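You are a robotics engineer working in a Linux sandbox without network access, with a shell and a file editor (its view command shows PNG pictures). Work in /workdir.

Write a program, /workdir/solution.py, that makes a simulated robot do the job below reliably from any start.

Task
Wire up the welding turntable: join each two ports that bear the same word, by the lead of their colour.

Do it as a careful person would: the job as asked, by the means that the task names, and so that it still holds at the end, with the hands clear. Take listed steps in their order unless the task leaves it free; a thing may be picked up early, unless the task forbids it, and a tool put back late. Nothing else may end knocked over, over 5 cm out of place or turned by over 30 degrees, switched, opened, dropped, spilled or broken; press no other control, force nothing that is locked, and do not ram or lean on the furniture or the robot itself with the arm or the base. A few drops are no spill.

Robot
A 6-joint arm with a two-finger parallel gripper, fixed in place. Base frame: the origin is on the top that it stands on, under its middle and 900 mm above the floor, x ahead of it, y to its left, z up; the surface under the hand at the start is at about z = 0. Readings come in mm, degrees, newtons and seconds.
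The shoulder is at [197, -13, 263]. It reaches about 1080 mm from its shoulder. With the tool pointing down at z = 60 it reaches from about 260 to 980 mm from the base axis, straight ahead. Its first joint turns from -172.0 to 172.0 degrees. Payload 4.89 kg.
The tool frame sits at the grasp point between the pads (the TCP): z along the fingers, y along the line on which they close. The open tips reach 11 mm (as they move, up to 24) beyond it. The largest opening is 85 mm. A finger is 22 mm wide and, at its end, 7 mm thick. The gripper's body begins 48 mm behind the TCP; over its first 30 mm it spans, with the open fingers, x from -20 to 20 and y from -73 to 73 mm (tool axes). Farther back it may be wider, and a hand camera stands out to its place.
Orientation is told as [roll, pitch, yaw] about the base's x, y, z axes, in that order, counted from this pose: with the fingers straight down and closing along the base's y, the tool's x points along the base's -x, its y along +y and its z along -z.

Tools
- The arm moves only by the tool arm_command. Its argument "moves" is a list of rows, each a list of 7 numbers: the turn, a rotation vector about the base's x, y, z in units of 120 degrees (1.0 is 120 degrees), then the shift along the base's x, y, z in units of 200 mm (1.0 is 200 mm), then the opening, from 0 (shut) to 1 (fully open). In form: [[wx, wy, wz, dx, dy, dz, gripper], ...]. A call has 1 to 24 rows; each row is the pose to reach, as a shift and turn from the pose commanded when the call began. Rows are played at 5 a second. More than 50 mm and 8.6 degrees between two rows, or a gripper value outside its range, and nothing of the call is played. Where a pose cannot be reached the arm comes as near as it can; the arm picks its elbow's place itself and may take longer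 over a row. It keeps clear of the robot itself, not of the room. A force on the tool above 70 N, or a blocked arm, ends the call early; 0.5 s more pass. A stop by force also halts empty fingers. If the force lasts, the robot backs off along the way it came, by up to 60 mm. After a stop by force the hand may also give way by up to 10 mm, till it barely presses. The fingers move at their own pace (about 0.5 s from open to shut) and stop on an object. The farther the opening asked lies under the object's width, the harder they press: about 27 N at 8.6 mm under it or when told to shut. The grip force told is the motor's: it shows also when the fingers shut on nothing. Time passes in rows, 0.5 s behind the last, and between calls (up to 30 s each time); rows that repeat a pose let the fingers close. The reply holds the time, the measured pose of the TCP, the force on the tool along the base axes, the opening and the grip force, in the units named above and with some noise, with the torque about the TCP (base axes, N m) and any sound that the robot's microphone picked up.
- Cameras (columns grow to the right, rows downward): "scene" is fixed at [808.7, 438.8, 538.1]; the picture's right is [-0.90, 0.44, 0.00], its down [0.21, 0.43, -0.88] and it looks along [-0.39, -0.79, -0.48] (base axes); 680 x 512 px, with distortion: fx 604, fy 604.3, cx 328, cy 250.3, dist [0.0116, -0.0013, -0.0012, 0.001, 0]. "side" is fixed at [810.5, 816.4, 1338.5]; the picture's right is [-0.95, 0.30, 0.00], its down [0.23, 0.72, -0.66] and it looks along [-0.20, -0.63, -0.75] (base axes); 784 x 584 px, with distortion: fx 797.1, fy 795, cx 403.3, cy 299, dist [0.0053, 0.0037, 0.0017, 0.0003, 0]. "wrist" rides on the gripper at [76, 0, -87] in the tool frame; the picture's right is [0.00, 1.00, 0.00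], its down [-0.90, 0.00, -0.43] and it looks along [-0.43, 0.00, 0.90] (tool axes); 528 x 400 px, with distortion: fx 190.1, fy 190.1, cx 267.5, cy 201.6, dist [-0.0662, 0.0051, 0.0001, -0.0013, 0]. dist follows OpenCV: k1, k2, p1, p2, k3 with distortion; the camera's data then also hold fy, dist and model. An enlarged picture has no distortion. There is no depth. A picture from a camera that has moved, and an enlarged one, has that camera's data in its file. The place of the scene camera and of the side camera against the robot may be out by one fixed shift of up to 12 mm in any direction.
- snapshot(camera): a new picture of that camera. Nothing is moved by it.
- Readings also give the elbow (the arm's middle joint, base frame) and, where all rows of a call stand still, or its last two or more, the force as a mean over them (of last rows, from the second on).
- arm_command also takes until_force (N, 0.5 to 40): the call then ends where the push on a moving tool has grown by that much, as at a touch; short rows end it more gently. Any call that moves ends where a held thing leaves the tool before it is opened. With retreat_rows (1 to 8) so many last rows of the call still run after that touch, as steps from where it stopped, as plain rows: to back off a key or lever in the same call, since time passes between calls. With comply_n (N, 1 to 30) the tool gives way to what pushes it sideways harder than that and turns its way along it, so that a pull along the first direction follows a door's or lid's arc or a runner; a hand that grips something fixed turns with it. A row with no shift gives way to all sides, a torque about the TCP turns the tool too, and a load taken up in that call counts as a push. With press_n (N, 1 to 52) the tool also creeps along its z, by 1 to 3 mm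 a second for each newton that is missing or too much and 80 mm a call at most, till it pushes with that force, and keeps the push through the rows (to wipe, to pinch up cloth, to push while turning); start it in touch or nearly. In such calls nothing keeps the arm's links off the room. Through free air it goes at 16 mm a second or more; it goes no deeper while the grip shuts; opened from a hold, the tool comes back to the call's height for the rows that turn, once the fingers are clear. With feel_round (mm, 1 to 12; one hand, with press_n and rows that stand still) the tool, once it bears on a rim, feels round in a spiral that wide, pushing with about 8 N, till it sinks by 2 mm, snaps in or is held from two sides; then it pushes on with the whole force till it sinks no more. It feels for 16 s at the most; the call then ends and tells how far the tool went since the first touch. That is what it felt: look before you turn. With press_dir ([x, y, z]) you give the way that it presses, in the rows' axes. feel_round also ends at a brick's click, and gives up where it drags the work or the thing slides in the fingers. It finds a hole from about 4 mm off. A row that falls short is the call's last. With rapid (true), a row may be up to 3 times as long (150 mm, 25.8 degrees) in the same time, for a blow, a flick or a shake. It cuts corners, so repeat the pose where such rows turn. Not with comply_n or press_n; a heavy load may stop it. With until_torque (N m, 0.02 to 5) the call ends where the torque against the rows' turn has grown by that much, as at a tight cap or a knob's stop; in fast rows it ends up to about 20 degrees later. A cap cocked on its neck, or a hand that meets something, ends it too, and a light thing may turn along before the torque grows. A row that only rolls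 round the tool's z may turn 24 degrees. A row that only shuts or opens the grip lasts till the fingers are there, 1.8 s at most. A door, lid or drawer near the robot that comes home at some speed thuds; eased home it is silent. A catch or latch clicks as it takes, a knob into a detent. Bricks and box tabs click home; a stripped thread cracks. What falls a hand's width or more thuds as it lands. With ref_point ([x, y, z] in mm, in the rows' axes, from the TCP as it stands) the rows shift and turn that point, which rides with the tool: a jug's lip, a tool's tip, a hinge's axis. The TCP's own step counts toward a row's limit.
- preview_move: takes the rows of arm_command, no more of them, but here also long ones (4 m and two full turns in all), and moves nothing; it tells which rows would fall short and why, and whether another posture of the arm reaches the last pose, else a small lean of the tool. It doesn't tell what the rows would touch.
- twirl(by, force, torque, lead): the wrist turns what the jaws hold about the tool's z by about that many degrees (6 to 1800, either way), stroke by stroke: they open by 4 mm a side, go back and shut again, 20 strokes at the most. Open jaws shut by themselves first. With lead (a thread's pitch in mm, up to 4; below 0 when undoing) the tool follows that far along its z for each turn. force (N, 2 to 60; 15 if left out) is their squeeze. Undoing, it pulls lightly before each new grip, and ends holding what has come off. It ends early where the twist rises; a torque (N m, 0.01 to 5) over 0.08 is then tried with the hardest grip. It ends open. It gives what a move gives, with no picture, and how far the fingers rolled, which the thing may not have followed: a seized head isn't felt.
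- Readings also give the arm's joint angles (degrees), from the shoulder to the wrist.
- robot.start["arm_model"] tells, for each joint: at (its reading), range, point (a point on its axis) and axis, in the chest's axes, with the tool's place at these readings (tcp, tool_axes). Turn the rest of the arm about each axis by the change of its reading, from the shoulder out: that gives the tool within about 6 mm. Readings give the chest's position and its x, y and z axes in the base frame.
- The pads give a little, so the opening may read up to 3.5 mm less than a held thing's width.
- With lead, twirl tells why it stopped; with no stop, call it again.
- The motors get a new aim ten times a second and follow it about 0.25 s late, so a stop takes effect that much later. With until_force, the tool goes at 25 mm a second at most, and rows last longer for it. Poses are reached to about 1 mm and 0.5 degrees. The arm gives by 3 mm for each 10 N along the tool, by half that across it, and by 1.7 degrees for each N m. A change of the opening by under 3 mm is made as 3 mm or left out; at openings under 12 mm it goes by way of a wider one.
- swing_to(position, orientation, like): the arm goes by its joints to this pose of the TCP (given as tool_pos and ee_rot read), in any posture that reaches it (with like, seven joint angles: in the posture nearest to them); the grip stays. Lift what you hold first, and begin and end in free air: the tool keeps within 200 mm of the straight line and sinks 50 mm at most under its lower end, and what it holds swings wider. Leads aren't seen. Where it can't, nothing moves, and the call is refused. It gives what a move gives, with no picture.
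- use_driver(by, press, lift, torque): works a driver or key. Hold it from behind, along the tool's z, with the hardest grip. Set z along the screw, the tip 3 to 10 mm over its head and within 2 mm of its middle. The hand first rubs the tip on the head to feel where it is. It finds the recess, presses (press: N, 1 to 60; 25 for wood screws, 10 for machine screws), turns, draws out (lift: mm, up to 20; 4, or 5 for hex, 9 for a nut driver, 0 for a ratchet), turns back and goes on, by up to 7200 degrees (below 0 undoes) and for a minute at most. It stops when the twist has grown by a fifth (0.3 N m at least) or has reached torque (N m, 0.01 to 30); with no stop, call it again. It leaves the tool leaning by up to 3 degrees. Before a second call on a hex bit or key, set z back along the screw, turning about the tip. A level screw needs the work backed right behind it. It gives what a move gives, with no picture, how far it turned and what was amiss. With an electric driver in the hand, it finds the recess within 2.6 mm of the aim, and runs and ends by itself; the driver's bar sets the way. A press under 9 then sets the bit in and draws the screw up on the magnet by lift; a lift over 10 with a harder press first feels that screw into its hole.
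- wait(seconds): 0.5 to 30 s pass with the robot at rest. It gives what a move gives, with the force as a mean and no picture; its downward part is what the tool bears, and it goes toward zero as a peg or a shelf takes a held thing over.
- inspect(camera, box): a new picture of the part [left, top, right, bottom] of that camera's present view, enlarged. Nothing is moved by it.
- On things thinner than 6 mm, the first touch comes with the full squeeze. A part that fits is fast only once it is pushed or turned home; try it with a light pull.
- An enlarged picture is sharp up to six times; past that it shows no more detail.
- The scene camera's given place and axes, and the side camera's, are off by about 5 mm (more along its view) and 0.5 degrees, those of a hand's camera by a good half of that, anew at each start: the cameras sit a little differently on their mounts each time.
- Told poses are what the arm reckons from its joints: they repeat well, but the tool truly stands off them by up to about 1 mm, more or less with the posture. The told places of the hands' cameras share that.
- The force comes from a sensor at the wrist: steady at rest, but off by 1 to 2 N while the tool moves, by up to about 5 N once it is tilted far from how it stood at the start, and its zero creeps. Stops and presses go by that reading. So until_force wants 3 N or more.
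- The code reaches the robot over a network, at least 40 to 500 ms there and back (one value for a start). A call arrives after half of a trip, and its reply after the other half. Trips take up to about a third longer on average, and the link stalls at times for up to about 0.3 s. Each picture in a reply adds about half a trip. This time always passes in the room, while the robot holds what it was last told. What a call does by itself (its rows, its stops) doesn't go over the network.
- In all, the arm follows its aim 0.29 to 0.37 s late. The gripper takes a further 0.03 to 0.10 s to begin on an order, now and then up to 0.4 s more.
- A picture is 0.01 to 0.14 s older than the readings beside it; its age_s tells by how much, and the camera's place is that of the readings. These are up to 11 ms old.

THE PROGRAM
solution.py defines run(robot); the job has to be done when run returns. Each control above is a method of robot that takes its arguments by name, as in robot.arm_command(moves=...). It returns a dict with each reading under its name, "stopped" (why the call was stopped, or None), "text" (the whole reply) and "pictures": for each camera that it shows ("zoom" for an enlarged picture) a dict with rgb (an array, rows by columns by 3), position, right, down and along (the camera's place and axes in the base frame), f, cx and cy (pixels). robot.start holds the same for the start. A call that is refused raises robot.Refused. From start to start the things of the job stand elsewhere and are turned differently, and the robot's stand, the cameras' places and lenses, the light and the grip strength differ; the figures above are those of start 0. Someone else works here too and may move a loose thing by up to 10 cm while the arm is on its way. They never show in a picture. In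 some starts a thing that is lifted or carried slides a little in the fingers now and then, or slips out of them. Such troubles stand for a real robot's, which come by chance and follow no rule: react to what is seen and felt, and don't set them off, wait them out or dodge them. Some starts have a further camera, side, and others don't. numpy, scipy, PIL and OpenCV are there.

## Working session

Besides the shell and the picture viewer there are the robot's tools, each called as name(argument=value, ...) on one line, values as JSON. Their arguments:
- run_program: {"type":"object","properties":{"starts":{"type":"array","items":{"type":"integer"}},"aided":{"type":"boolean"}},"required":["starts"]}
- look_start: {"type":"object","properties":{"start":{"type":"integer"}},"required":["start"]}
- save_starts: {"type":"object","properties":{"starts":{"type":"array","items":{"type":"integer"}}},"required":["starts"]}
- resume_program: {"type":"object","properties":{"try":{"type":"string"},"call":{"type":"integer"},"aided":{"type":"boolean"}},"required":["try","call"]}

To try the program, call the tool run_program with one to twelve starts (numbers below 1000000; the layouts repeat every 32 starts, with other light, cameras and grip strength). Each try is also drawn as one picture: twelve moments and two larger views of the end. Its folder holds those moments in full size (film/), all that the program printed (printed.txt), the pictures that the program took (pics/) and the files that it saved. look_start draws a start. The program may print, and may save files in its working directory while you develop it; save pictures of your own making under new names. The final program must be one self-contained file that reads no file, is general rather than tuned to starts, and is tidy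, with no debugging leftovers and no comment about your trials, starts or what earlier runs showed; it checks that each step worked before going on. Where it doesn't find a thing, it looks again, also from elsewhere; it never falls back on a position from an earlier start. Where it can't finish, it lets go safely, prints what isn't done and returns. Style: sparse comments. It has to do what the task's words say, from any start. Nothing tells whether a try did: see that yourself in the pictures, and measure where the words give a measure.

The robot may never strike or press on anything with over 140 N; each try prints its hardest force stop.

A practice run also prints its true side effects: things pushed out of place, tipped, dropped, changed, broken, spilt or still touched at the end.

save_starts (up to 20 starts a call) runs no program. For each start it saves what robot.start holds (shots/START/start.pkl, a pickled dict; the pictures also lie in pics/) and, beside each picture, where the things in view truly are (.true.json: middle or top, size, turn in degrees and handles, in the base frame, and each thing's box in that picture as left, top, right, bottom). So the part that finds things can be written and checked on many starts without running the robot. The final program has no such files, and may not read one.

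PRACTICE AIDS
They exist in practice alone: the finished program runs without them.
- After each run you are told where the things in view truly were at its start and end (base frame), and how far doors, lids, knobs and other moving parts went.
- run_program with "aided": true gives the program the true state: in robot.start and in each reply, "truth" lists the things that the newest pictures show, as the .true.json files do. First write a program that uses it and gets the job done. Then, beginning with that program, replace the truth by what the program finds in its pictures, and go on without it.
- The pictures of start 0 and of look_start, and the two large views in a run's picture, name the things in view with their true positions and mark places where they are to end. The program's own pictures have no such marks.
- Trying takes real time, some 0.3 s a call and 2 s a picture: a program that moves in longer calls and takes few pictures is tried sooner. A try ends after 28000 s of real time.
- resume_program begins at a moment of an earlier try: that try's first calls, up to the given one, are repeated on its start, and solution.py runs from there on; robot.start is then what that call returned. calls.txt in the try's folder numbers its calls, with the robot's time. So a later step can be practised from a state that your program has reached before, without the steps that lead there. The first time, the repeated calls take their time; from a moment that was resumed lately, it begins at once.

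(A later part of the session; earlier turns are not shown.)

View /workdir/pics/m.jpg

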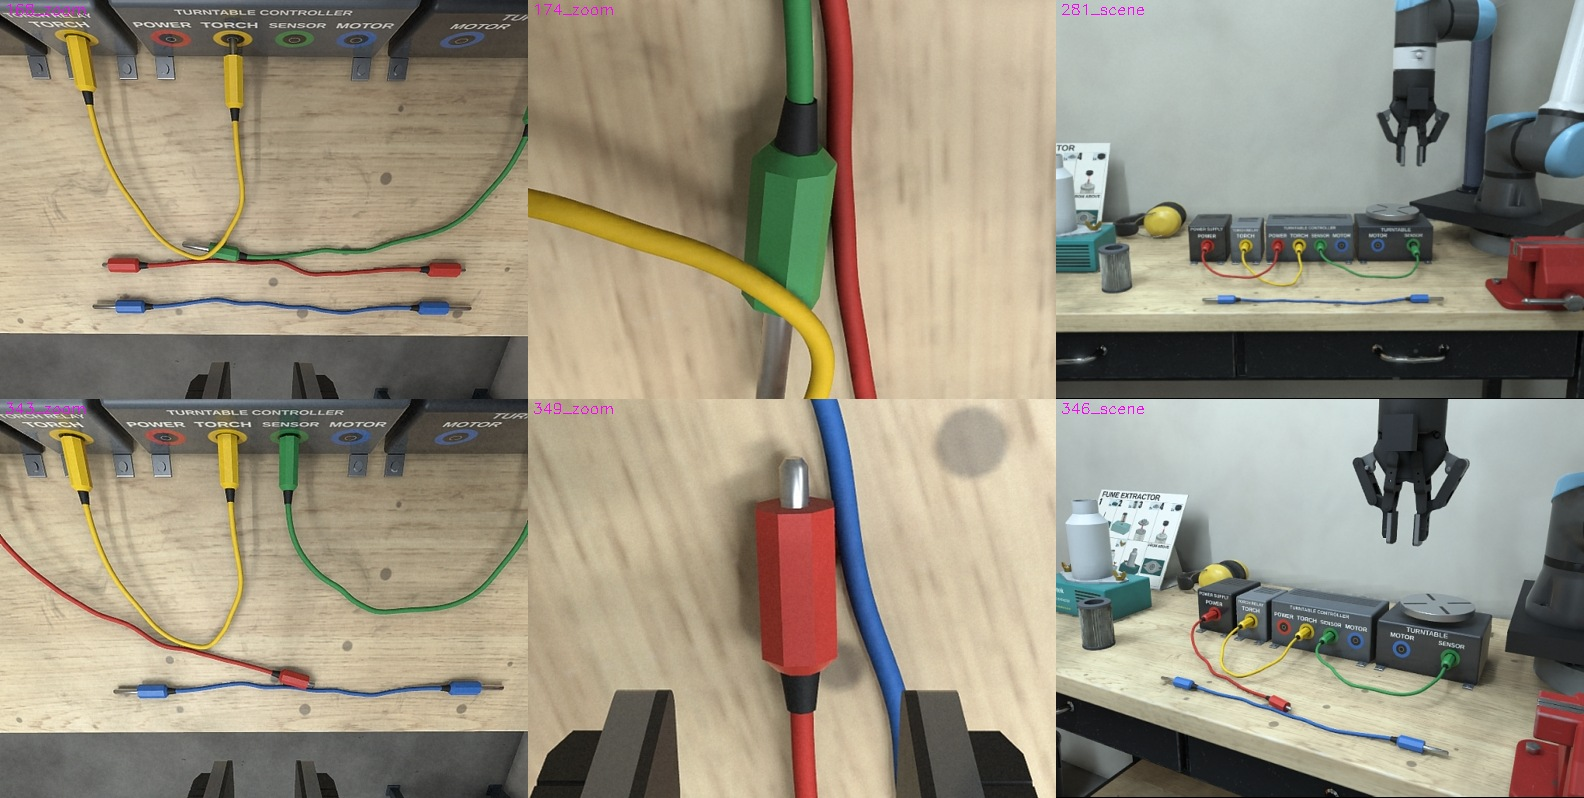

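```bash
cd /workdir && wc -l src/*.py && cat src/a_vision.py
```

```text
  347 src/a_vision.py
  156 src/b_survey.py
  124 src/c_arm.py
  101 src/d_bench.py
   88 src/e_grasp.py
  228 src/f_job.py
   17 src/z_debug.py
 1061 total
"""Wires up the welding turntable: each lead joins the two ports of its colour.

Work is done in the bench frame (mm): x out of the port panel, y along it, z up.
A plug's frame sits on the front face of its body, with x along the pin.
"""
from dataclasses import dataclass
from itertools import product

import cv2
import numpy as np
from numpy.linalg import inv, norm
from scipy.ndimage import map_coordinates
from scipy.optimize import least_squares
from scipy.spatial.transform import Rotation

COLOURS = ("red", "yellow", "green", "blue")
WOOD = np.array([203.0, 182.0, 148.0])
PIN = {"red": 9.5, "yellow": 29.5, "green": 29.5, "blue": 29.5}
FLAT = 7.4
BODY = 30.1
NECK = 33.15
TAIL = 42.5
CORD = 310.0
PORT_HEIGHT = 40.0
RING = 15.25
X, Y, Z = np.eye(3)


# Geometry

def turn(axis, degrees):
    return Rotation.from_euler(axis, degrees, degrees=True).as_matrix()


def pose(position=(0, 0, 0), axes=np.eye(3)):
    matrix = np.eye(4)
    matrix[:3, :3], matrix[:3, 3] = axes, position
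    return matrix


def nudge(six):
    return pose(six[:3], Rotation.from_rotvec(six[3:], degrees=True).as_matrix())


def shifted(matrix, offset):
    return pose(offset) @ matrix


def apply(matrix, points):
    return np.asarray(points, float) @ matrix[:3, :3].T + matrix[:3, 3]


def heading(matrix):
    return np.degrees(np.arctan2(matrix[1, 0], matrix[0, 0]))


def wrap(degrees):
    return (degrees + 180) % 360 - 180


def unit(vectors):
    return vectors / (norm(vectors, axis=-1, keepdims=True) + 1e-9)


def lattice(*axes):
    return np.array(list(product(*axes)), float)


def disc(radius):
    size = 2 * int(round(radius)) + 1
    return cv2.getStructuringElement(cv2.MORPH_ELLIPSE, (size, size))


# Pictures

class View:
    """A picture with its camera's place and lens."""

    def __init__(self, picture, frame=np.eye(4), mount=np.eye(4), wood=None):
        self.rgb = np.asarray(picture["rgb"], np.float32)[..., :3]
        axes = np.array([picture["right"], picture["down"], picture["along"]], float).T
        self.told = pose(picture["position"], Rotation.from_matrix(axes).as_matrix())
        self.focal = np.array([picture["f"], picture.get("fy", picture["f"])], float)
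        self.centre = np.array([picture["cx"], picture["cy"]], float) - 0.5
        self.dist = np.array(picture.get("dist", np.zeros(5)), float)
        self.place(frame, mount)
        self.wood = self.bench_colour() if wood is None else wood

    def bench_colour(self):
        """The colour of the bright, warm part of what lies level with the robot's foot."""
        ground = lattice(range(-750, 751, 12), range(-750, 751, 12), [0])
        local = apply(inv(self.pose), ground)
        pixels = self.project(ground)
        keep = self.inside(pixels) & (local[:, 2] > 0.6 * norm(local, axis=1))
        rgb = self.sample(np.r_[pixels[keep], [self.centre]][None])[0]
        red, blue = chroma(rgb, WOOD)
        keep = (np.abs(red) < 0.25) & (np.abs(blue) < 0.4) & (rgb[:, 1] > 110) & (rgb[:, 0] < 252)
        if keep.sum() < 20:
            return WOOD
        low, high = np.percentile(blue[keep], (10, 40))
        return np.median(rgb[keep & (blue >= low) & (blue <= high)], 0)

    def place(self, frame, mount):
        self.pose = inv(frame) @ self.told @ mount
        self.eye = self.pose[:3, 3]

    def project(self, points):
        local = (np.asarray(points, float) - self.eye) @ self.pose[:3, :3]
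        depth = np.maximum(local[..., 2], 1.0)
        x, y = local[..., 0] / depth, local[..., 1] / depth
        k1, k2, p1, p2, k3 = self.dist
        r2 = np.minimum(x * x + y * y, 9.0)
        gain = 1 + r2 * (k1 + r2 * (k2 + r2 * k3))
        return self.centre + self.focal * np.stack([
            x * gain + 2 * p1 * x * y + p2 * (r2 + 2 * x * x),
            y * gain + p1 * (r2 + 2 * y * y) + 2 * p2 * x * y], -1)

    def on_plane(self, pixels, axis, level):
        seen = (np.asarray(pixels, float).reshape(-1, 1, 2) - self.centre) / self.focal
        flat = cv2.undistortPointsIter(seen, np.eye(3), self.dist, None, None, (3, 40, 1e-9))
        rays = np.c_[flat[:, 0], np.ones(len(flat))] @ self.pose[:3, :3].T
        return self.eye + rays * ((level - self.eye[axis]) / rays[:, axis])[:, None]

    def inside(self, pixels):
        return ((pixels >= 1) & (pixels <= np.array(self.rgb.shape[1::-1]) - 2)).all(-1)

    def sample(self, pixels):
        return cv2.remap(self.rgb, pixels.astype(np.float32), None, cv2.INTER_LINEAR,
                         borderMode=cv2.BORDER_REPLICATE)


def chroma(rgb, wood):
    """Red and blue against green, both zero on the bench top."""
    level = np.log(rgb * (WOOD / wood) * (wood[1] / WOOD[1]) + 8) - np.log(WOOD + 8)
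    return level[..., 0] - level[..., 1], level[..., 2] - level[..., 1]


def tint(rgb, wood, colour):
    """About 1 on the colour, about 0 or less on anything else."""
    red, blue = chroma(rgb, wood)
    if colour == "red":
        return red / 0.75
    if colour == "yellow":
        return (-blue - np.abs(red - 0.07)) / 0.82
    if colour == "green":
        return np.minimum(-red / 0.62, (-red - blue) / 0.82)
    return np.minimum((blue - red - 0.4) / 0.7, blue / 0.4)


def find_rings(view):
    """Coloured rings with a hole in the middle: colour, inner and outer outline."""
    found = []
    smooth = cv2.GaussianBlur(view.rgb, (0, 0), 0.6)
    for colour, level in product(COLOURS, (0.5, 0.4, 0.62, 0.3, 0.75)):
        mask = (tint(smooth, view.wood, colour) > level).astype(np.uint8)
        outlines, tree = cv2.findContours(mask, cv2.RETR_CCOMP, cv2.CHAIN_APPROX_NONE)
        for index, inner in enumerate(outlines):
            parent = tree[0, index, 3]
            if parent < 0 or len(inner) < 12:
                continue
            outer = outlines[parent]
            hole, ring = cv2.fitEllipse(inner), cv2.fitEllipse(outer)
            area = cv2.contourArea(outer)
            if (norm(np.subtract(hole[0], ring[0])) < 1 + 0.05 * max(ring[1])
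                    and 0.2 < cv2.contourArea(inner) / area < 0.75
                    and abs(np.pi / 4 * np.prod(ring[1]) / area - 1) < 0.08
                    and all(norm(f[2].mean(0) - ring[0]) > 5 for f in found)):
                found.append((colour, inner[:, 0].astype(float), outer[:, 0].astype(float)))
    return found


def circle_centre(points):
    fit = np.linalg.lstsq(np.c_[2 * points, np.ones(len(points))], (points ** 2).sum(1), rcond=None)
    return fit[0][:2]


def panel_frame(view):
    """A first bench frame, in the middle of the row of rings, or None."""
    spots = []
    for _, _, outer in find_rings(view):
        spot = view.on_plane(outer.mean(0), 2, PORT_HEIGHT)[0]
        radius = np.ptp(outer, axis=0).max() / 2 * ((spot - view.eye) @ view.pose[:3, 2])
        if 0.5 < radius / view.focal[0] / RING < 1.6:
            spots.append(spot)
    spots, row = np.array(spots), []
    for a, b in product(spots, spots):
        if 100 < norm(a - b) < 600:
            near = norm(np.cross(spots - a, unit(b - a)), axis=1) < 12
            near &= norm(spots - (a + b) / 2, axis=1) < 450
            if near.sum() > len(row):
                row = spots[near]
    if len(row) < 5:
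        return None
    along = np.linalg.svd(row - row.mean(0))[2][0]
    out = np.cross(along, Z)
    out *= np.sign(out @ (view.eye - row[0]))
    middle = (row[(row @ along).argmin()] + row[(row @ along).argmax()]) / 2
    return pose(middle * (1, 1, 0), np.array([out, np.cross(Z, out), Z]).T)


def fit_ports(views, frame):
    """Fits the ports and the hand camera's mounting to the rings in several views.

    Returns the bench frame, the mounting and, per colour, its ports from left to right.
    """
    rings = [(view, ring) for view in views for ring in find_rings(view)]
    mount, groups = np.eye(4), []
    for _ in range(2):
        for view in views:
            view.place(frame, mount)
        groups = []
        for view, (colour, *outlines) in rings:
            centre = np.mean([circle_centre(view.on_plane(o, 0, 0)[:, 1:]) for o in outlines], 0)
            pixel = view.project([0, *centre])
            spot = view.on_plane(pixel, 2, PORT_HEIGHT)[0]
            if abs(spot[0]) > 60 or abs(spot[1]) > 450:
                continue
            group = next((g for g in groups if g[0] == colour and abs(g[1] - spot[1]) < 35), None)
            if group is None:
                group = (colour, spot[1], [])
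                groups.append(group)
            group[2].append((view, pixel))
        groups = sorted((g for g in groups if len(g[2]) >= 2), key=lambda g: g[1])
        if any(sum(g[0] == colour for g in groups) != 2 for colour in COLOURS):
            return None

        def unpack(x):
            ports = np.c_[np.zeros(len(groups)), x[9:].reshape(-1, 2)]
            return frame @ nudge([x[6], 0, 0, 0, 0, x[7]]), nudge(x[:6]), ports

        def misses(x):
            new_frame, new_mount, ports = unpack(x)
            for view in views:
                view.place(new_frame, new_mount)
            pixels = [view.project(port) - pixel
                      for port, group in zip(ports, groups) for view, pixel in group[2]]
            return np.concatenate([*pixels, x[:3] / 12, x[3:6], 2 * (ports[:, 2] - x[8])])

        guess = np.r_[np.zeros(8), PORT_HEIGHT, np.ravel([(g[1], PORT_HEIGHT) for g in groups])]
        fit = least_squares(misses, guess, loss="soft_l1", f_scale=0.4)
        frame, mount, ports = unpack(fit.x)
    if np.median(np.abs(fit.fun)) > 0.6:
        return None
    return frame, mount, {c: [p for p, g in zip(ports, groups) if g[0] == c] for c in COLOURS}


# The plug's pose from its edges

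def plug_edges():
    """Points on the body's edges: place, direction, the two faces' normals, collar flag."""
    def spoke(degrees):
        return np.array([0, np.cos(np.radians(degrees)), np.sin(np.radians(degrees))])

    rows = []

    def edge(a, b, one, other):
        count = max(2, int(norm(b - a) / 1.3))
        for share in (np.arange(count) + 1) / (count + 1):
            rows.append((a + share * (b - a), unit(b - a), one, other, 0 * X))

    for angle in range(0, 360, 45):
        side, beside = spoke(angle), spoke(angle + 45)
        cone, next_cone = (unit((NECK - BODY) * s - 2.8 * X) for s in (side, beside))
        front, rim, neck = ([r * spoke(angle + k) - back * X for k in (-22.5, 22.5)]
                            for back, r in ((0, 8.04), (BODY, 8.04), (NECK, 5.02)))
        edge(*front, side, X)
        edge(*rim, side, cone)
        edge(*neck, cone, -X)
        edge(front[1], rim[1], side, beside)
        edge(rim[1], neck[1], cone, next_cone)
    for angle in range(0, 360, 15):
        rows.append((4.25 * spoke(angle) - NECK * X, spoke(angle + 90), spoke(angle), -X, X))
    points, along, one, other, collar = np.array(rows).transpose(1, 0, 2)
    return points, along, one, other, collar[:, 0] > 0


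PLUG_EDGES = plug_edges()


def edge_matches(view, colour, plug, reach, tool=None):
    """Looks across the visible edges of the model for those of the picture."""
    points, along, one, other, collar = PLUG_EDGES
    sight = unit(apply(inv(plug), view.eye) - points)
    facing = np.stack([(sight * one).sum(1), (sight * other).sum(1)])
    outline = (facing.max(0) > 0.1) & (facing.min(0) <= 0) & ~collar
    outline |= collar & (facing[0] > 0.3) & (facing[1] > 0.2)
    crease = (facing.min(0) > 0.03) & ~collar & (reach < 2)
    # The front face mirrors the bench and may show little colour.
    front = (other[:, 0] > 0.99) & (facing[1] > 0.03)
    path = points[:, None] + np.arange(2, 30)[:, None] * sight[:, None]
    ahead, aside = path[..., 0], norm(path[..., 1:], axis=-1)
    hidden = ((ahead < -NECK) & (aside < 4.6) & ~collar[:, None]).any(1)
    hidden |= ((ahead > 0) & (ahead < PIN[colour]) & (aside < 3.8)).any(1)
    if tool is not None:
        local = apply(inv(tool) @ plug, points)
        hidden |= (np.abs(local[:, 1]) > 6.6) & (np.abs(local[:, 0]) < 12.5) & (local[:, 2] < 27)
    keep = (outline | crease) & ~hidden
    points, along, outline, collar, front = (a[keep] for a in (points, along, outline, collar, front))

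    pixels = view.project(apply(plug, points))
    normals = unit(view.project(apply(plug, points + along)) - pixels)[:, ::-1] * (1, -1)
    outward = np.where(collar[:, None], view.project(apply(plug, -NECK * X)) - pixels,
                       pixels - view.project(apply(plug, -BODY / 2 * X)))
    normals *= np.where((normals * outward).sum(1) < 0, -1, 1)[:, None]
    scale = view.focal[0] / (apply(plug, -BODY / 2 * X) - view.eye).dot(view.pose[:3, 2])
    span, band = max(3, int(reach * scale)), max(3, int(0.6 * scale))
    steps = np.arange(-span - band - 1, span + band + 2)
    smooth = sum(view.sample(pixels[:, None] + steps[:, None] * normals[:, None]
                             + k * (normals[:, None, ::-1] * (1, -1))) for k in (-2, -1, 0, 1, 2)) / 5
    own = np.clip(tint(smooth, view.wood, colour), 0, 0.8) / 0.8
    middle = np.arange(band + 1, len(steps) - band - 1)
    before = np.mean([own[:, middle - k] for k in range(2, band + 2)], 0)
    after = np.mean([own[:, middle + k] for k in range(2, band + 2)], 0)
    slope = norm(smooth[:, middle + 1] - smooth[:, middle - 1], axis=-1)
    gate = np.where(outline[:, None], np.clip(before - after, 0, 1) ** 2, np.minimum(before, after))
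    gate[front] = np.maximum(gate, np.where(outline[:, None], 0.4 * (reach < 2), before))[front]
    strength = np.sqrt(slope) * gate * (1 - 0.3 * (steps[middle] / span) ** 2)
    best = np.clip(strength.argmax(1), 1, len(middle) - 2)
    rows = np.arange(len(best))
    low, peak, high = (slope[rows, best + k] for k in (-1, 0, 1))
    fine = np.clip((high - low) / (2 * np.maximum(2 * peak - low - high, 1e-3)), -1, 1)
    weights = np.clip(strength[rows, best] / 2.5 - np.where(outline, 0.15, 0.8), 0, 1)
    targets = pixels + (steps[middle][best] + fine)[:, None] * normals
    return points, normals / scale, targets, weights * view.inside(pixels), outline


def fit_plug(view, colour, guess, slack, reach, tool=None):
    """Returns the plug's pose and the share of its outline that the view bears out.

    slack holds the expected errors of the guess along and about its own axes.
    """
    change, prior = np.zeros(6), 1 / np.square(slack)

    def gaps(x):
        return ((view.project(apply(guess @ nudge(x), points)) - targets) * normals).sum(1)

    for reach in (r for r in (4, 2.5, 1.5, 1.0, 0.6, 0.4) if r <= reach):
        points, normals, targets, weights, outline = edge_matches(
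            view, colour, guess @ nudge(change), reach, tool)
        for _ in range(4):
            now = gaps(change)
            slopes = np.array([(gaps(change + step) - now) / 0.01 for step in 0.01 * np.eye(6)]).T
            trust = weights / (1 + (now / (0.25 * reach)) ** 2) / (0.1 + 0.3 * reach) ** 2
            change -= np.linalg.solve(slopes.T @ (trust[:, None] * slopes) + np.diag(prior),
                                      slopes.T @ (trust * now) + prior * change)
    support = np.exp(-(gaps(change) / 0.2) ** 2) * (weights > 0.15)
    return guess @ nudge(change), np.average(support, weights=np.where(outline, 1, 0.3))
```

```bash
cd /workdir && cat src/b_survey.py src/c_arm.py
```

```text
# What lies on the bench

MAP_CORNER = np.array([-120, -520])
MAP_SIZE = (520, 1000)
GRID = np.dstack([*(np.indices(MAP_SIZE) + MAP_CORNER[:, None, None]), np.full(MAP_SIZE, FLAT)])
BOX_HEIGHT = 114.0
CLUTTER_HEIGHT = 120.0


def plug_pattern():
    """Points of a plug seen from above, with the weights of its colour and of black there."""
    body = range(-2, -31, -4)
    parts = ((body, (-5.5, 0, 5.5), 1.0, 0), (body, (-11, 11), -0.7, 0),
             ((3, 6), (-5.5, 5.5), -0.3, 0), ((-36, -39), (-7, 7), -0.2, 0),
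             ((-37, -39.5), (0,), -0.1, 0.25), ((-46, -49, -52), (0,), 0.25, 0),
             ((15, 20, 25), (0,), -0.15, 0))
    rows = [(x, y, 0, own / len(xs) / len(ys), black / len(xs) / len(ys))
            for xs, ys, own, black in parts for x in xs for y in ys]
    return np.array(rows)[:, :3], np.array(rows)[:, 3:]


PLUG_PATTERN = plug_pattern()


def shades(rgb, wood, colour):
    """How much of the colour, and how much black, there is."""
    own = np.clip(tint(rgb, wood, colour) / 0.7, 0, 1)
    black = np.clip(1.6 - 4 * rgb.max(-1) / wood.max(), 0, 1)
    return np.stack([own, black], -1).astype(np.float32)


def cells(points):
    index = np.clip(np.round(points[..., :2] - MAP_CORNER), 0, np.subtract(MAP_SIZE, 1))
    return index[..., 0].astype(int), index[..., 1].astype(int)


def spot_plugs(chart, allowed):
    """Scores and poses of what looks like a plug in a map of shades."""
    core = cv2.GaussianBlur(chart[..., 0], (0, 0), 4.5) * allowed
    points, weights = PLUG_PATTERN
    angles = np.arange(-180, 180, 4)
    spun = np.array([(points + BODY / 2 * X) @ turn("z", angle).T for angle in angles])
    found = []
    while core.max() > 0.55 and len(found) < 6:
        peak = np.unravel_index(core.argmax(), MAP_SIZE)
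        middles = GRID[peak] + lattice(range(-8, 9), range(-8, 9), [0])
        scores = (chart[cells(middles[:, None, None] + spun)] * weights).sum((2, 3))
        place, angle = np.unravel_index(scores.argmax(), scores.shape)
        axes = turn("z", angles[angle])
        found.append((scores.max(), pose(middles[place] + axes @ X * BODY / 2, axes)))
        cv2.circle(core, (int(peak[1]), int(peak[0])), 22, 0, -1)
    return found


def middle_of(plug):
    return apply(plug, -BODY / 2 * X)


def at_port(port, gap=0.0):
    return pose(port + gap * X, turn("z", 180))


class Survey:
    """The plugs in and out of their ports, and the heights of what the hand must not meet."""

    def __init__(self, views, ports):
        self.views, self.ports, self.wood = views, ports, views[0].wood
        pixels = [view.project(GRID) for view in views]
        self.charts = [(view, view.sample(p), view.inside(p)) for view, p in zip(views, pixels)]
        self.gaps = {(colour, end): self.gap(colour, port)
                     for colour in COLOURS for end, port in enumerate(ports[colour])}
        self.edge, self.fixed = self.fixed_things()
        self.loose = {colour: self.loose_plugs(colour) for colour in COLOURS}

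    def nearest_view(self, point):
        return min(self.views, key=lambda view: abs(view.eye[1] - point[1]))

    def gap(self, colour, port):
        """How far a plug in this port stands off the panel, or None where there is none."""
        points, weights = PLUG_PATTERN
        behind = points[:, 0] < -8
        gaps = np.arange(-3, PIN[colour] + 1, 0.5)
        places = np.array([apply(at_port(port + 2 * Z, gap), points[behind]) for gap in gaps])
        views = [view for view in self.views if view.inside(view.project(places)).all()]
        seen = [shades(view.sample(view.project(places)), self.wood, colour)
                for view in views or [self.nearest_view(port)]]
        scores = (np.mean(seen, 0) * weights[behind]).sum((1, 2))
        trace("   gap", colour, port[1].round(), scores.max().round(2), gaps[scores.argmax()]) if scores.max() > 0.25 else None  # DEBUG
        return gaps[scores.argmax()] if scores.max() > 0.55 else None

    def fixed_things(self):
        x, y = GRID[..., 0], GRID[..., 1]
        strange = np.ones(MAP_SIZE, bool)
        for view, rgb, inside in self.charts:
            rgb = cv2.blur(rgb, (3, 3))
            odd = (np.hypot(*chroma(rgb, self.wood)) > 0.27) | (rgb[..., 1] < 0.3 * self.wood[1])
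            strange &= odd | ~inside
            if view is self.nearest_view(Z):
                light = np.median(rgb[:, np.abs(y[0]) < 200, 0], 1)
                edge = x[np.argmax((light - np.roll(light, -5)) * (np.abs(x[:, 0] - 250) < 90)), 0] + 5
        clutter = strange & (x > 0) & (x < edge - 3)
        clutter = cv2.morphologyEx(clutter.astype(np.uint8), cv2.MORPH_OPEN, disc(15))
        heights = CLUTTER_HEIGHT * cv2.dilate(clutter, disc(5))
        heights[x[:, 0] > edge - 20] = heights[x[:, 0] == edge - 20]
        row = [port[1] for pair in self.ports.values() for port in pair]
        along = (y > min(row) - 44) & (y < max(row) + 44)
        heights[along & (x < 19)] = 6
        heights[(along | (y > 0)) & (x < 2.5)] = BOX_HEIGHT
        for (colour, end), gap in self.gaps.items():
            if gap is not None:
                aside = np.abs(y - self.ports[colour][end][1])
                heights[(aside < 10) & (x >= 2.5) & (x < gap + TAIL + 10)] = PORT_HEIGHT + 10
        return edge, heights

    def loose_plugs(self, colour):
        """From left to right."""
        plugged = [at_port(self.ports[colour][end], self.gaps[colour, end])
                   for end in (0, 1) if self.gaps[colour, end] is not None]
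        found = []
        allowed = (GRID[..., 0] > 4) & (self.fixed < CLUTTER_HEIGHT)
        for view, rgb, inside in self.charts:
            taken = [view.on_plane(view.project(middle_of(p)), 2, FLAT)[0] for p in plugged]
            for score, plug in spot_plugs(shades(rgb, self.wood, colour), allowed & inside):
                middle = middle_of(plug)
                aside = abs(view.eye[1] - middle[1]) - abs(self.nearest_view(middle).eye[1] - middle[1])
                if score > 0.8 and aside < 50 and all(norm(middle - t) > 18 for t in taken):
                    found.append((score - aside / 300, plug))
        plugs = []
        for score, plug in sorted(found, key=lambda f: -f[0]):
            if all(norm(middle_of(plug) - middle_of(other)) > 25 for other in plugs):
                plugs.append(plug)
                trace("   loose", colour, round(score, 2), middle_of(plug)[:2].round(), round(heading(plug)))  # DEBUG
        return sorted(plugs[:2 - len(plugged)], key=lambda plug: plug[1, 3])

    def heights(self, but=None):
        """With the loose plugs, other than the given one."""
        heights = self.fixed.copy()
        for colour, plugs in self.loose.items():
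            shape = np.r_[lattice(np.arange(-NECK, 0, 0.7), np.arange(-8, 8, 0.7), [0]),
                          lattice(np.arange(0, PIN[colour], 0.7), np.arange(-4, 4, 0.7), [0])]
            for plug in plugs:
                if plug is not but:
                    index = cells(apply(plug, shape))
                    heights[index] = np.maximum(heights[index], 2 * FLAT)
        return heights

    def crowding(self, points, but=None):
        """For each point, whether every view of it shows a lead there."""
        crowded = np.zeros(points.shape[:-1], bool)
        pixels = [view.project(points) for view in self.views]
        insides = [view.inside(p) for view, p in zip(self.views, pixels)]
        rgbs = [view.sample(p) for view, p in zip(self.views, pixels)]
        for colour in set(COLOURS) - {but}:
            crowded |= np.all([(tint(rgb, view.wood, colour) > 0.4) | ~inside
                               for view, rgb, inside in zip(self.views, rgbs, insides)], 0)
        return crowded & np.any(insides, 0)
# The arm

DOWN = np.diag([1.0, -1.0, -1.0])
TIP = 24.0
TRAVEL_HEIGHT = 175.0


def hand(azimuth, lean=0.0, roll=0.0):
    """Tool axes with the camera on the side of azimuth and the top leaning that way."""
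    return turn("z", azimuth) @ turn("y", lean) @ turn("x", roll) @ DOWN


def azimuth_and_tilt(tool):
    quaternion = Rotation.from_matrix(tool[:3, :3] @ DOWN).as_quat()
    azimuth = 2 * np.degrees(np.arctan2(quaternion[2], quaternion[3]))
    tilt = Rotation.from_matrix(turn("z", -azimuth) @ tool[:3, :3] @ DOWN)
    return azimuth, tilt.as_rotvec(degrees=True)


def raised(tool, height):
    return shifted(tool, Z * max(0.0, height - tool[2, 3]))


class Arm:
    """Moves the tool through poses of the bench frame."""

    def __init__(self, robot):
        self.robot, self.reply, self.frame = robot, robot.start, np.eye(4)
        self.aim = self.tool
        self.opening = min(85.0, self.width)
        model = robot.start["arm_model"]
        points = np.array(model["point"], float) + robot.start["chest position"]
        axes = np.array(model["axis"], float)
        wrist = points[6] + axes[6] * (axes[6] @ (points[5] - points[6]))
        self.shoulder = points[0]
        self.hand_length = norm(np.add(model["tcp"], robot.start["chest position"]) - wrist)
        self.side_step = (wrist - points[0]) @ axes[1]
        self.wrist_link = norm(wrist - points[5])

    @property
    def tool(self):
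        axes = turn("xyz", self.reply["ee_rot"]) @ np.diag([-1.0, 1.0, -1.0])
        return inv(self.frame) @ pose(self.reply["tool_pos"], axes)

    @property
    def force(self):
        return self.frame[:3, :3].T @ np.array(self.reply["ft_force"], float)

    @property
    def width(self):
        return self.reply["gripper_width"]

    def set_frame(self, frame):
        self.aim = inv(frame) @ self.frame @ self.aim
        self.frame = frame

    def posture(self, tool):
        """The first and the last joint's angle, and how far the elbow has to span."""
        tool = self.frame @ tool
        wrist = tool[:3, 3] - self.hand_length * tool[:3, 2] - self.shoulder
        slew = np.arctan2(wrist[1], wrist[0]) - np.arcsin(min(1, self.side_step / norm(wrist[:2])))
        across = np.array([-np.sin(slew), np.cos(slew), 0])
        link = unit(np.cross(tool[:3, 2], across))
        roll = np.arctan2(link @ tool[:3, 1], -link @ tool[:3, 0])
        span = norm(wrist - self.side_step * across - self.wrist_link * link)
        return np.degrees(slew), np.degrees(roll), span

    def reaches(self, tool):
        _, roll, span = self.posture(tool)
        return abs(roll) < 168 and 150 < span < 800

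    def swing(self, start, end):
        """The turn about the vertical that keeps the last joint within its range."""
        short = wrap(azimuth_and_tilt(end)[0] - azimuth_and_tilt(start)[0])
        slew, roll, _ = np.subtract(self.posture(end), self.posture(start))
        return short + 360 * round((slew - roll - short) / 360)

    def route(self, start, end, pace):
        (azimuth, tilt), (_, last_tilt) = azimuth_and_tilt(start), azimuth_and_tilt(end)
        swing, shift = self.swing(start, end), end[:3, 3] - start[:3, 3]
        angle = abs(swing) + 1.6 * norm(last_tilt - tilt)
        count = int(np.ceil(max(1, norm(shift) / pace, angle / min(8, pace / 3 + 1))))
        return [pose(start[:3, 3] + share * shift, turn("z", azimuth + share * swing)
                     @ nudge([0, 0, 0, *(tilt + share * (last_tilt - tilt))])[:3, :3] @ DOWN)
                for share in np.arange(1, count + 1) / count]

    def row(self, target):
        axes = self.frame[:3, :3]
        spin = Rotation.from_matrix(target[:3, :3] @ self.aim[:3, :3].T).as_rotvec(degrees=True)
        return [*(axes @ spin / 120).tolist(),
                *(axes @ (target[:3, 3] - self.aim[:3, 3]) / 200).tolist(), self.opening / 85]

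    def move(self, *targets, pace=45, rest=0, **options):
        """Returns whether the tool got through without a stop."""
        path = [self.aim]
        for target in targets:
            path += self.route(path[-1], target, pace)
        path = path[1:] + [path[-1]] * rest
        for first in range(0, len(path), 20):
            batch = path[first:first + 20]
            self.reply = self.robot.arm_command(moves=[self.row(p) for p in batch], **options)
            self.aim = batch[-1]
            trace_move(self, options)  # DEBUG
            strayed = norm(self.tool[:3, 3] - self.aim[:3, 3]) > 5 + 0.4 * norm(self.force)
            if self.reply["stopped"] or "out of reach" in self.reply["text"] or strayed:
                self.aim = self.tool
                return False
        return True

    def grip(self, opening):
        self.opening = float(opening)
        self.move(rest=3)

    def travel(self, target):
        """Goes up, across (if need be by the middle of the bench) and gently down."""
        over = raised(target, TRAVEL_HEIGHT)
        if self.aim[2, 3] < TRAVEL_HEIGHT - 1:
            self.move(raised(self.aim, TRAVEL_HEIGHT), pace=25)
        if not self.move(over, rest=1):
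            hub = (200, 0, TRAVEL_HEIGHT)
            self.move(pose(hub, self.aim[:3, :3]), pose(hub, over[:3, :3]))
            if not self.move(over, rest=1):
                return False
        return target[2, 3] >= TRAVEL_HEIGHT or self.move(target, rest=1, until_force=10)
```

```bash
cd /workdir && cat src/d_bench.py src/e_grasp.py
```

```text
# Finding the ports

class Unfinished(Exception):
    """The job cannot go on."""


class Bench:
    """The arm with its hand camera, and the ports that it has found."""

    def __init__(self, robot):
        self.robot, self.arm = robot, Arm(robot)
        self.mount, self.wood, self.ports = np.eye(4), None, None
        self.camera = inv(self.arm.tool) @ View(robot.start["pictures"]["wrist"]).told

    def look(self, camera="wrist"):
        picture = self.robot.snapshot(camera=camera)["pictures"][camera]
        mount = self.mount if camera == "wrist" else np.eye(4)
        return View(picture, self.arm.frame, mount, self.wood if camera == "wrist" else None)

    def zoom(self, points):
        """An enlarged picture from the hand that holds these points."""
        lens = View(self.robot.start["pictures"]["wrist"], wood=WOOD)
        lens.told = self.arm.tool @ self.camera
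        lens.place(np.eye(4), self.mount)
        pixels, size = lens.project(points), np.array(lens.rgb.shape[1::-1])
        half = np.clip(np.ptp(pixels, axis=0) / 2, size / 12, size / 2)
        middle = np.clip((pixels.min(0) + pixels.max(0)) / 2, half, size - half)
        box = np.r_[middle - half, middle + half].round().astype(int).tolist()
        picture = self.robot.inspect(camera="wrist", box=box)["pictures"]["zoom"]
        return View(picture, self.arm.frame, self.mount, self.wood)

    def viewpoint(self, eye, azimuth, lean=0.0):
        axes = hand(azimuth, lean)
        return pose(eye - axes @ self.camera[:3, 3], axes)

    def circle_to(self, target):
        """Goes round the robot's own foot, high above the bench."""
        arm = self.arm
        height = max(arm.aim[2, 3], target[2, 3], 330)
        ends = [(arm.frame @ p)[:3, 3] - arm.shoulder for p in (arm.aim, target)]
        bearings = [np.degrees(np.arctan2(end[1], end[0])) for end in ends]
        stops = [raised(arm.aim, height)]
        axes = [p[:3, :3] for p in arm.route(arm.aim, target, 45)]
        for share in (0.25, 0.5, 0.75):
            radius = np.interp(share, (0, 1), [norm(end[:2]) for end in ends])
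            place = arm.shoulder + turn("z", np.interp(share, (0, 1), bearings)) @ X * radius
            stop = pose([*apply(inv(arm.frame), place)[:2], height], axes[int(share * len(axes))])
            stops.append(stop)
        return arm.move(*stops, raised(target, height), target, rest=1)

    def views_of_the_room(self):
        pictures = self.robot.start["pictures"]
        fixed = [camera for camera in ("scene", "side") if camera in pictures]
        for camera in (*fixed, "wrist"):
            yield View(pictures[camera])
        for bearing, side in product((0, -35, 35, -70, 70), (110, -110)):
            eye = turn("z", bearing) @ (520, 0, 440)
            self.circle_to(self.viewpoint(eye, bearing + side, 20))
            for camera in (*fixed, "wrist"):
                yield self.look(camera)

    def find_ports(self):
        arm = self.arm
        for view in self.views_of_the_room():
            frame = panel_frame(view)
            if frame is not None:
                arm.set_frame(frame)
                if self.centre_on_panel() and self.measure_ports():
                    return
                arm.set_frame(np.eye(4))
        raise Unfinished("the ports were not found")

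    def centre_on_panel(self):
        for _ in range(3):
            self.circle_to(self.viewpoint((250, 0, 290), 0, 25))
            change = panel_frame(self.look())
            trace("centre", None if change is None else (change[:2, 3].round(1), round(heading(change), 1)))  # DEBUG
            if change is None:
                return False
            self.arm.set_frame(self.arm.frame @ change)
            if norm(change[:3, 3]) < 70:
                return True
        return False

    def measure_ports(self):
        """Views from both sides of the hand also show how its camera is mounted."""
        views = []
        for shift in (0, 35):
            for x, y, z, azimuth, lean in ((170, -150, 160, 0, 35), (170, 0, 160, 0, 35),
                                           (170, 160, 160, 0, 35), (150, 150, 210, 80, 0),
                                           (130, 130, 210, 180, -35), (130, -130, 210, 180, -35)):
                self.arm.travel(self.viewpoint((x + shift, y, z + shift), azimuth, lean))
                views.append(self.look())
            fit = fit_ports(views, self.arm.frame)
            if fit is not None:
                frame, self.mount, self.ports = fit
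                self.arm.set_frame(frame)
                top = lattice(range(40, 200, 4), range(-200, 200, 4), [0])
                self.wood = np.median(views[-1].sample(views[-1].project(top)[None])[0], 0)
                return True
        return False
# Choosing a grasp

def hand_hull(opening):
    """Points on the outside of the gripper and its camera, in the tool frame."""
    gap = opening / 2
    outline = np.array([(11, gap, TIP), (11, gap + 7, TIP), (11, gap + 7, 18.1), (8, gap + 14, 18),
                        (8, gap + 14, -6), (14, gap + 33, -18), (14, gap + 33, -34),
                        (14, 66, -65), (14, 66, -85)])
    side = np.concatenate([np.linspace(a, b, 4) for a, b in zip(outline, outline[1:])])
    fingers = [side * (x, y, 1) for x in (-1, 0, 1) for y in (-1, 1)]
    palm = lattice((-19.5, 19.5), (-30, -15, 0, 15, 30), (-28, -48, -68))
    wrist = [turn("z", angle) @ (38, 0, -88) for angle in range(0, 360, 30)]
    camera = lattice((-55, 62, 99), (-17, 0, 17), (-84, -128))
    return np.concatenate([*fingers, palm, wrist, camera])


def is_clear(heights, points):
    tops = heights[cells(points)]
    return not ((tops > 0) & (points[:, 2] < tops)).any()


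def grip_pose(cable_side, lean, back, depth):
    """The tool in the plug's frame, leaning over the cord, its tips that deep past the axis."""
    axes = hand(180, lean) if cable_side else hand(0, -lean)
    return pose(np.array([-back, 0, -depth]) - TIP * axes[:, 2], axes)


def levelled(plug):
    """The same place and axis, with the plug's y level."""
    across = unit(np.cross(Z, plug[:3, 0]))
    return pose(plug[:3, 3], np.array([plug[:3, 0], across, np.cross(plug[:3, 0], across)]).T)


def room_at_panel(held):
    """How far the hand stays off the panel with the plug home."""
    hull = apply(at_port(PORT_HEIGHT * Z) @ inv(held), hand_hull(2 * FLAT))
    return hull[hull[:, 2] < BOX_HEIGHT, 0].min()


def can_insert(arm, tool, held, port, end):
    """The hand fits and reaches there, and turns the way that does not wind up the cord."""
    home = at_port(port) @ inv(held)
    sense = 1 if end else -1
    natural = sense * ((sense * (180 - heading(tool @ held)) + 70) % 360 - 70)
    return (room_at_panel(held) > 1.5 and arm.reaches(shifted(home, -3 * X))
            and abs(arm.swing(tool, home) - natural) < 90)


@dataclass
class Grasp:
    tool: np.ndarray
    held: np.ndarray
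    opening: float
    inserts: bool
    cost: float


def footprint(tool, opening):
    """The columns of air that the fingers go down through and sweep."""
    patch = lattice(np.linspace(-12, 12, 7), np.linspace(-1, 1, 17) * (opening / 2 + 8), [TIP])
    return apply(tool, patch) * (1, 1, 0) + np.outer((2.5, 15, 30), Z)[:, None]


def grasps(arm, survey, heights, colour, plug, end):
    """The ways to take this plug, best first."""
    plug, found = levelled(plug), []
    port = survey.ports[colour][end]
    leans = ((8, 18, 0.0), (0, 21, 0.3), (21, 14.5, 0.2), (26, 14.5, 0.7), (0, 15, 0.0),
             (0, 7, 0.8), (0, 27, 0.8), (-15, 15, 0.5))
    for opening, floor, price in ((29, 0.8, 0.0), (23, 0.5, 0.4), (20, 0.3, 1.2), (23, 5.6, 1.5)):
        hull = hand_hull(opening)
        for cable_side, (lean, back, extra), roll in product(
                (True, False), leans, (0, -7, 7, -12, 12, -16, 16, -20, 20)):
            rolled = plug @ nudge([0, 0, 0, roll, 0, 0])
            lowest = apply(rolled @ grip_pose(cable_side, lean, back, 0), hull)[:, 2].min()
            depth = min(6.0, (lowest - floor) / np.cos(np.radians(roll)))
            grip = grip_pose(cable_side, lean, back, depth)
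            tool = rolled @ grip
            if depth < 0.8 or not is_clear(heights, apply(tool, hull)) or not arm.reaches(tool):
                continue
            inserts = depth > 1.5 and back < 25 and can_insert(arm, tool, inv(grip), port, end)
            cost = price + extra + abs(roll) / 25 + max(0, 3 - depth) / 2 + 3 * (not inserts)
            found.append(Grasp(tool, inv(grip), opening, inserts, cost))
    for grasp in found:
        low, *high = survey.crowding(footprint(grasp.tool, grasp.opening), colour).mean(1)
        skims = apply(grasp.tool, hand_hull(grasp.opening))[:, 2].min() > 5.3
        grasp.cost += (10 if skims else 50) * low + 15 * max(high)
    return sorted(found, key=lambda grasp: grasp.cost)
```

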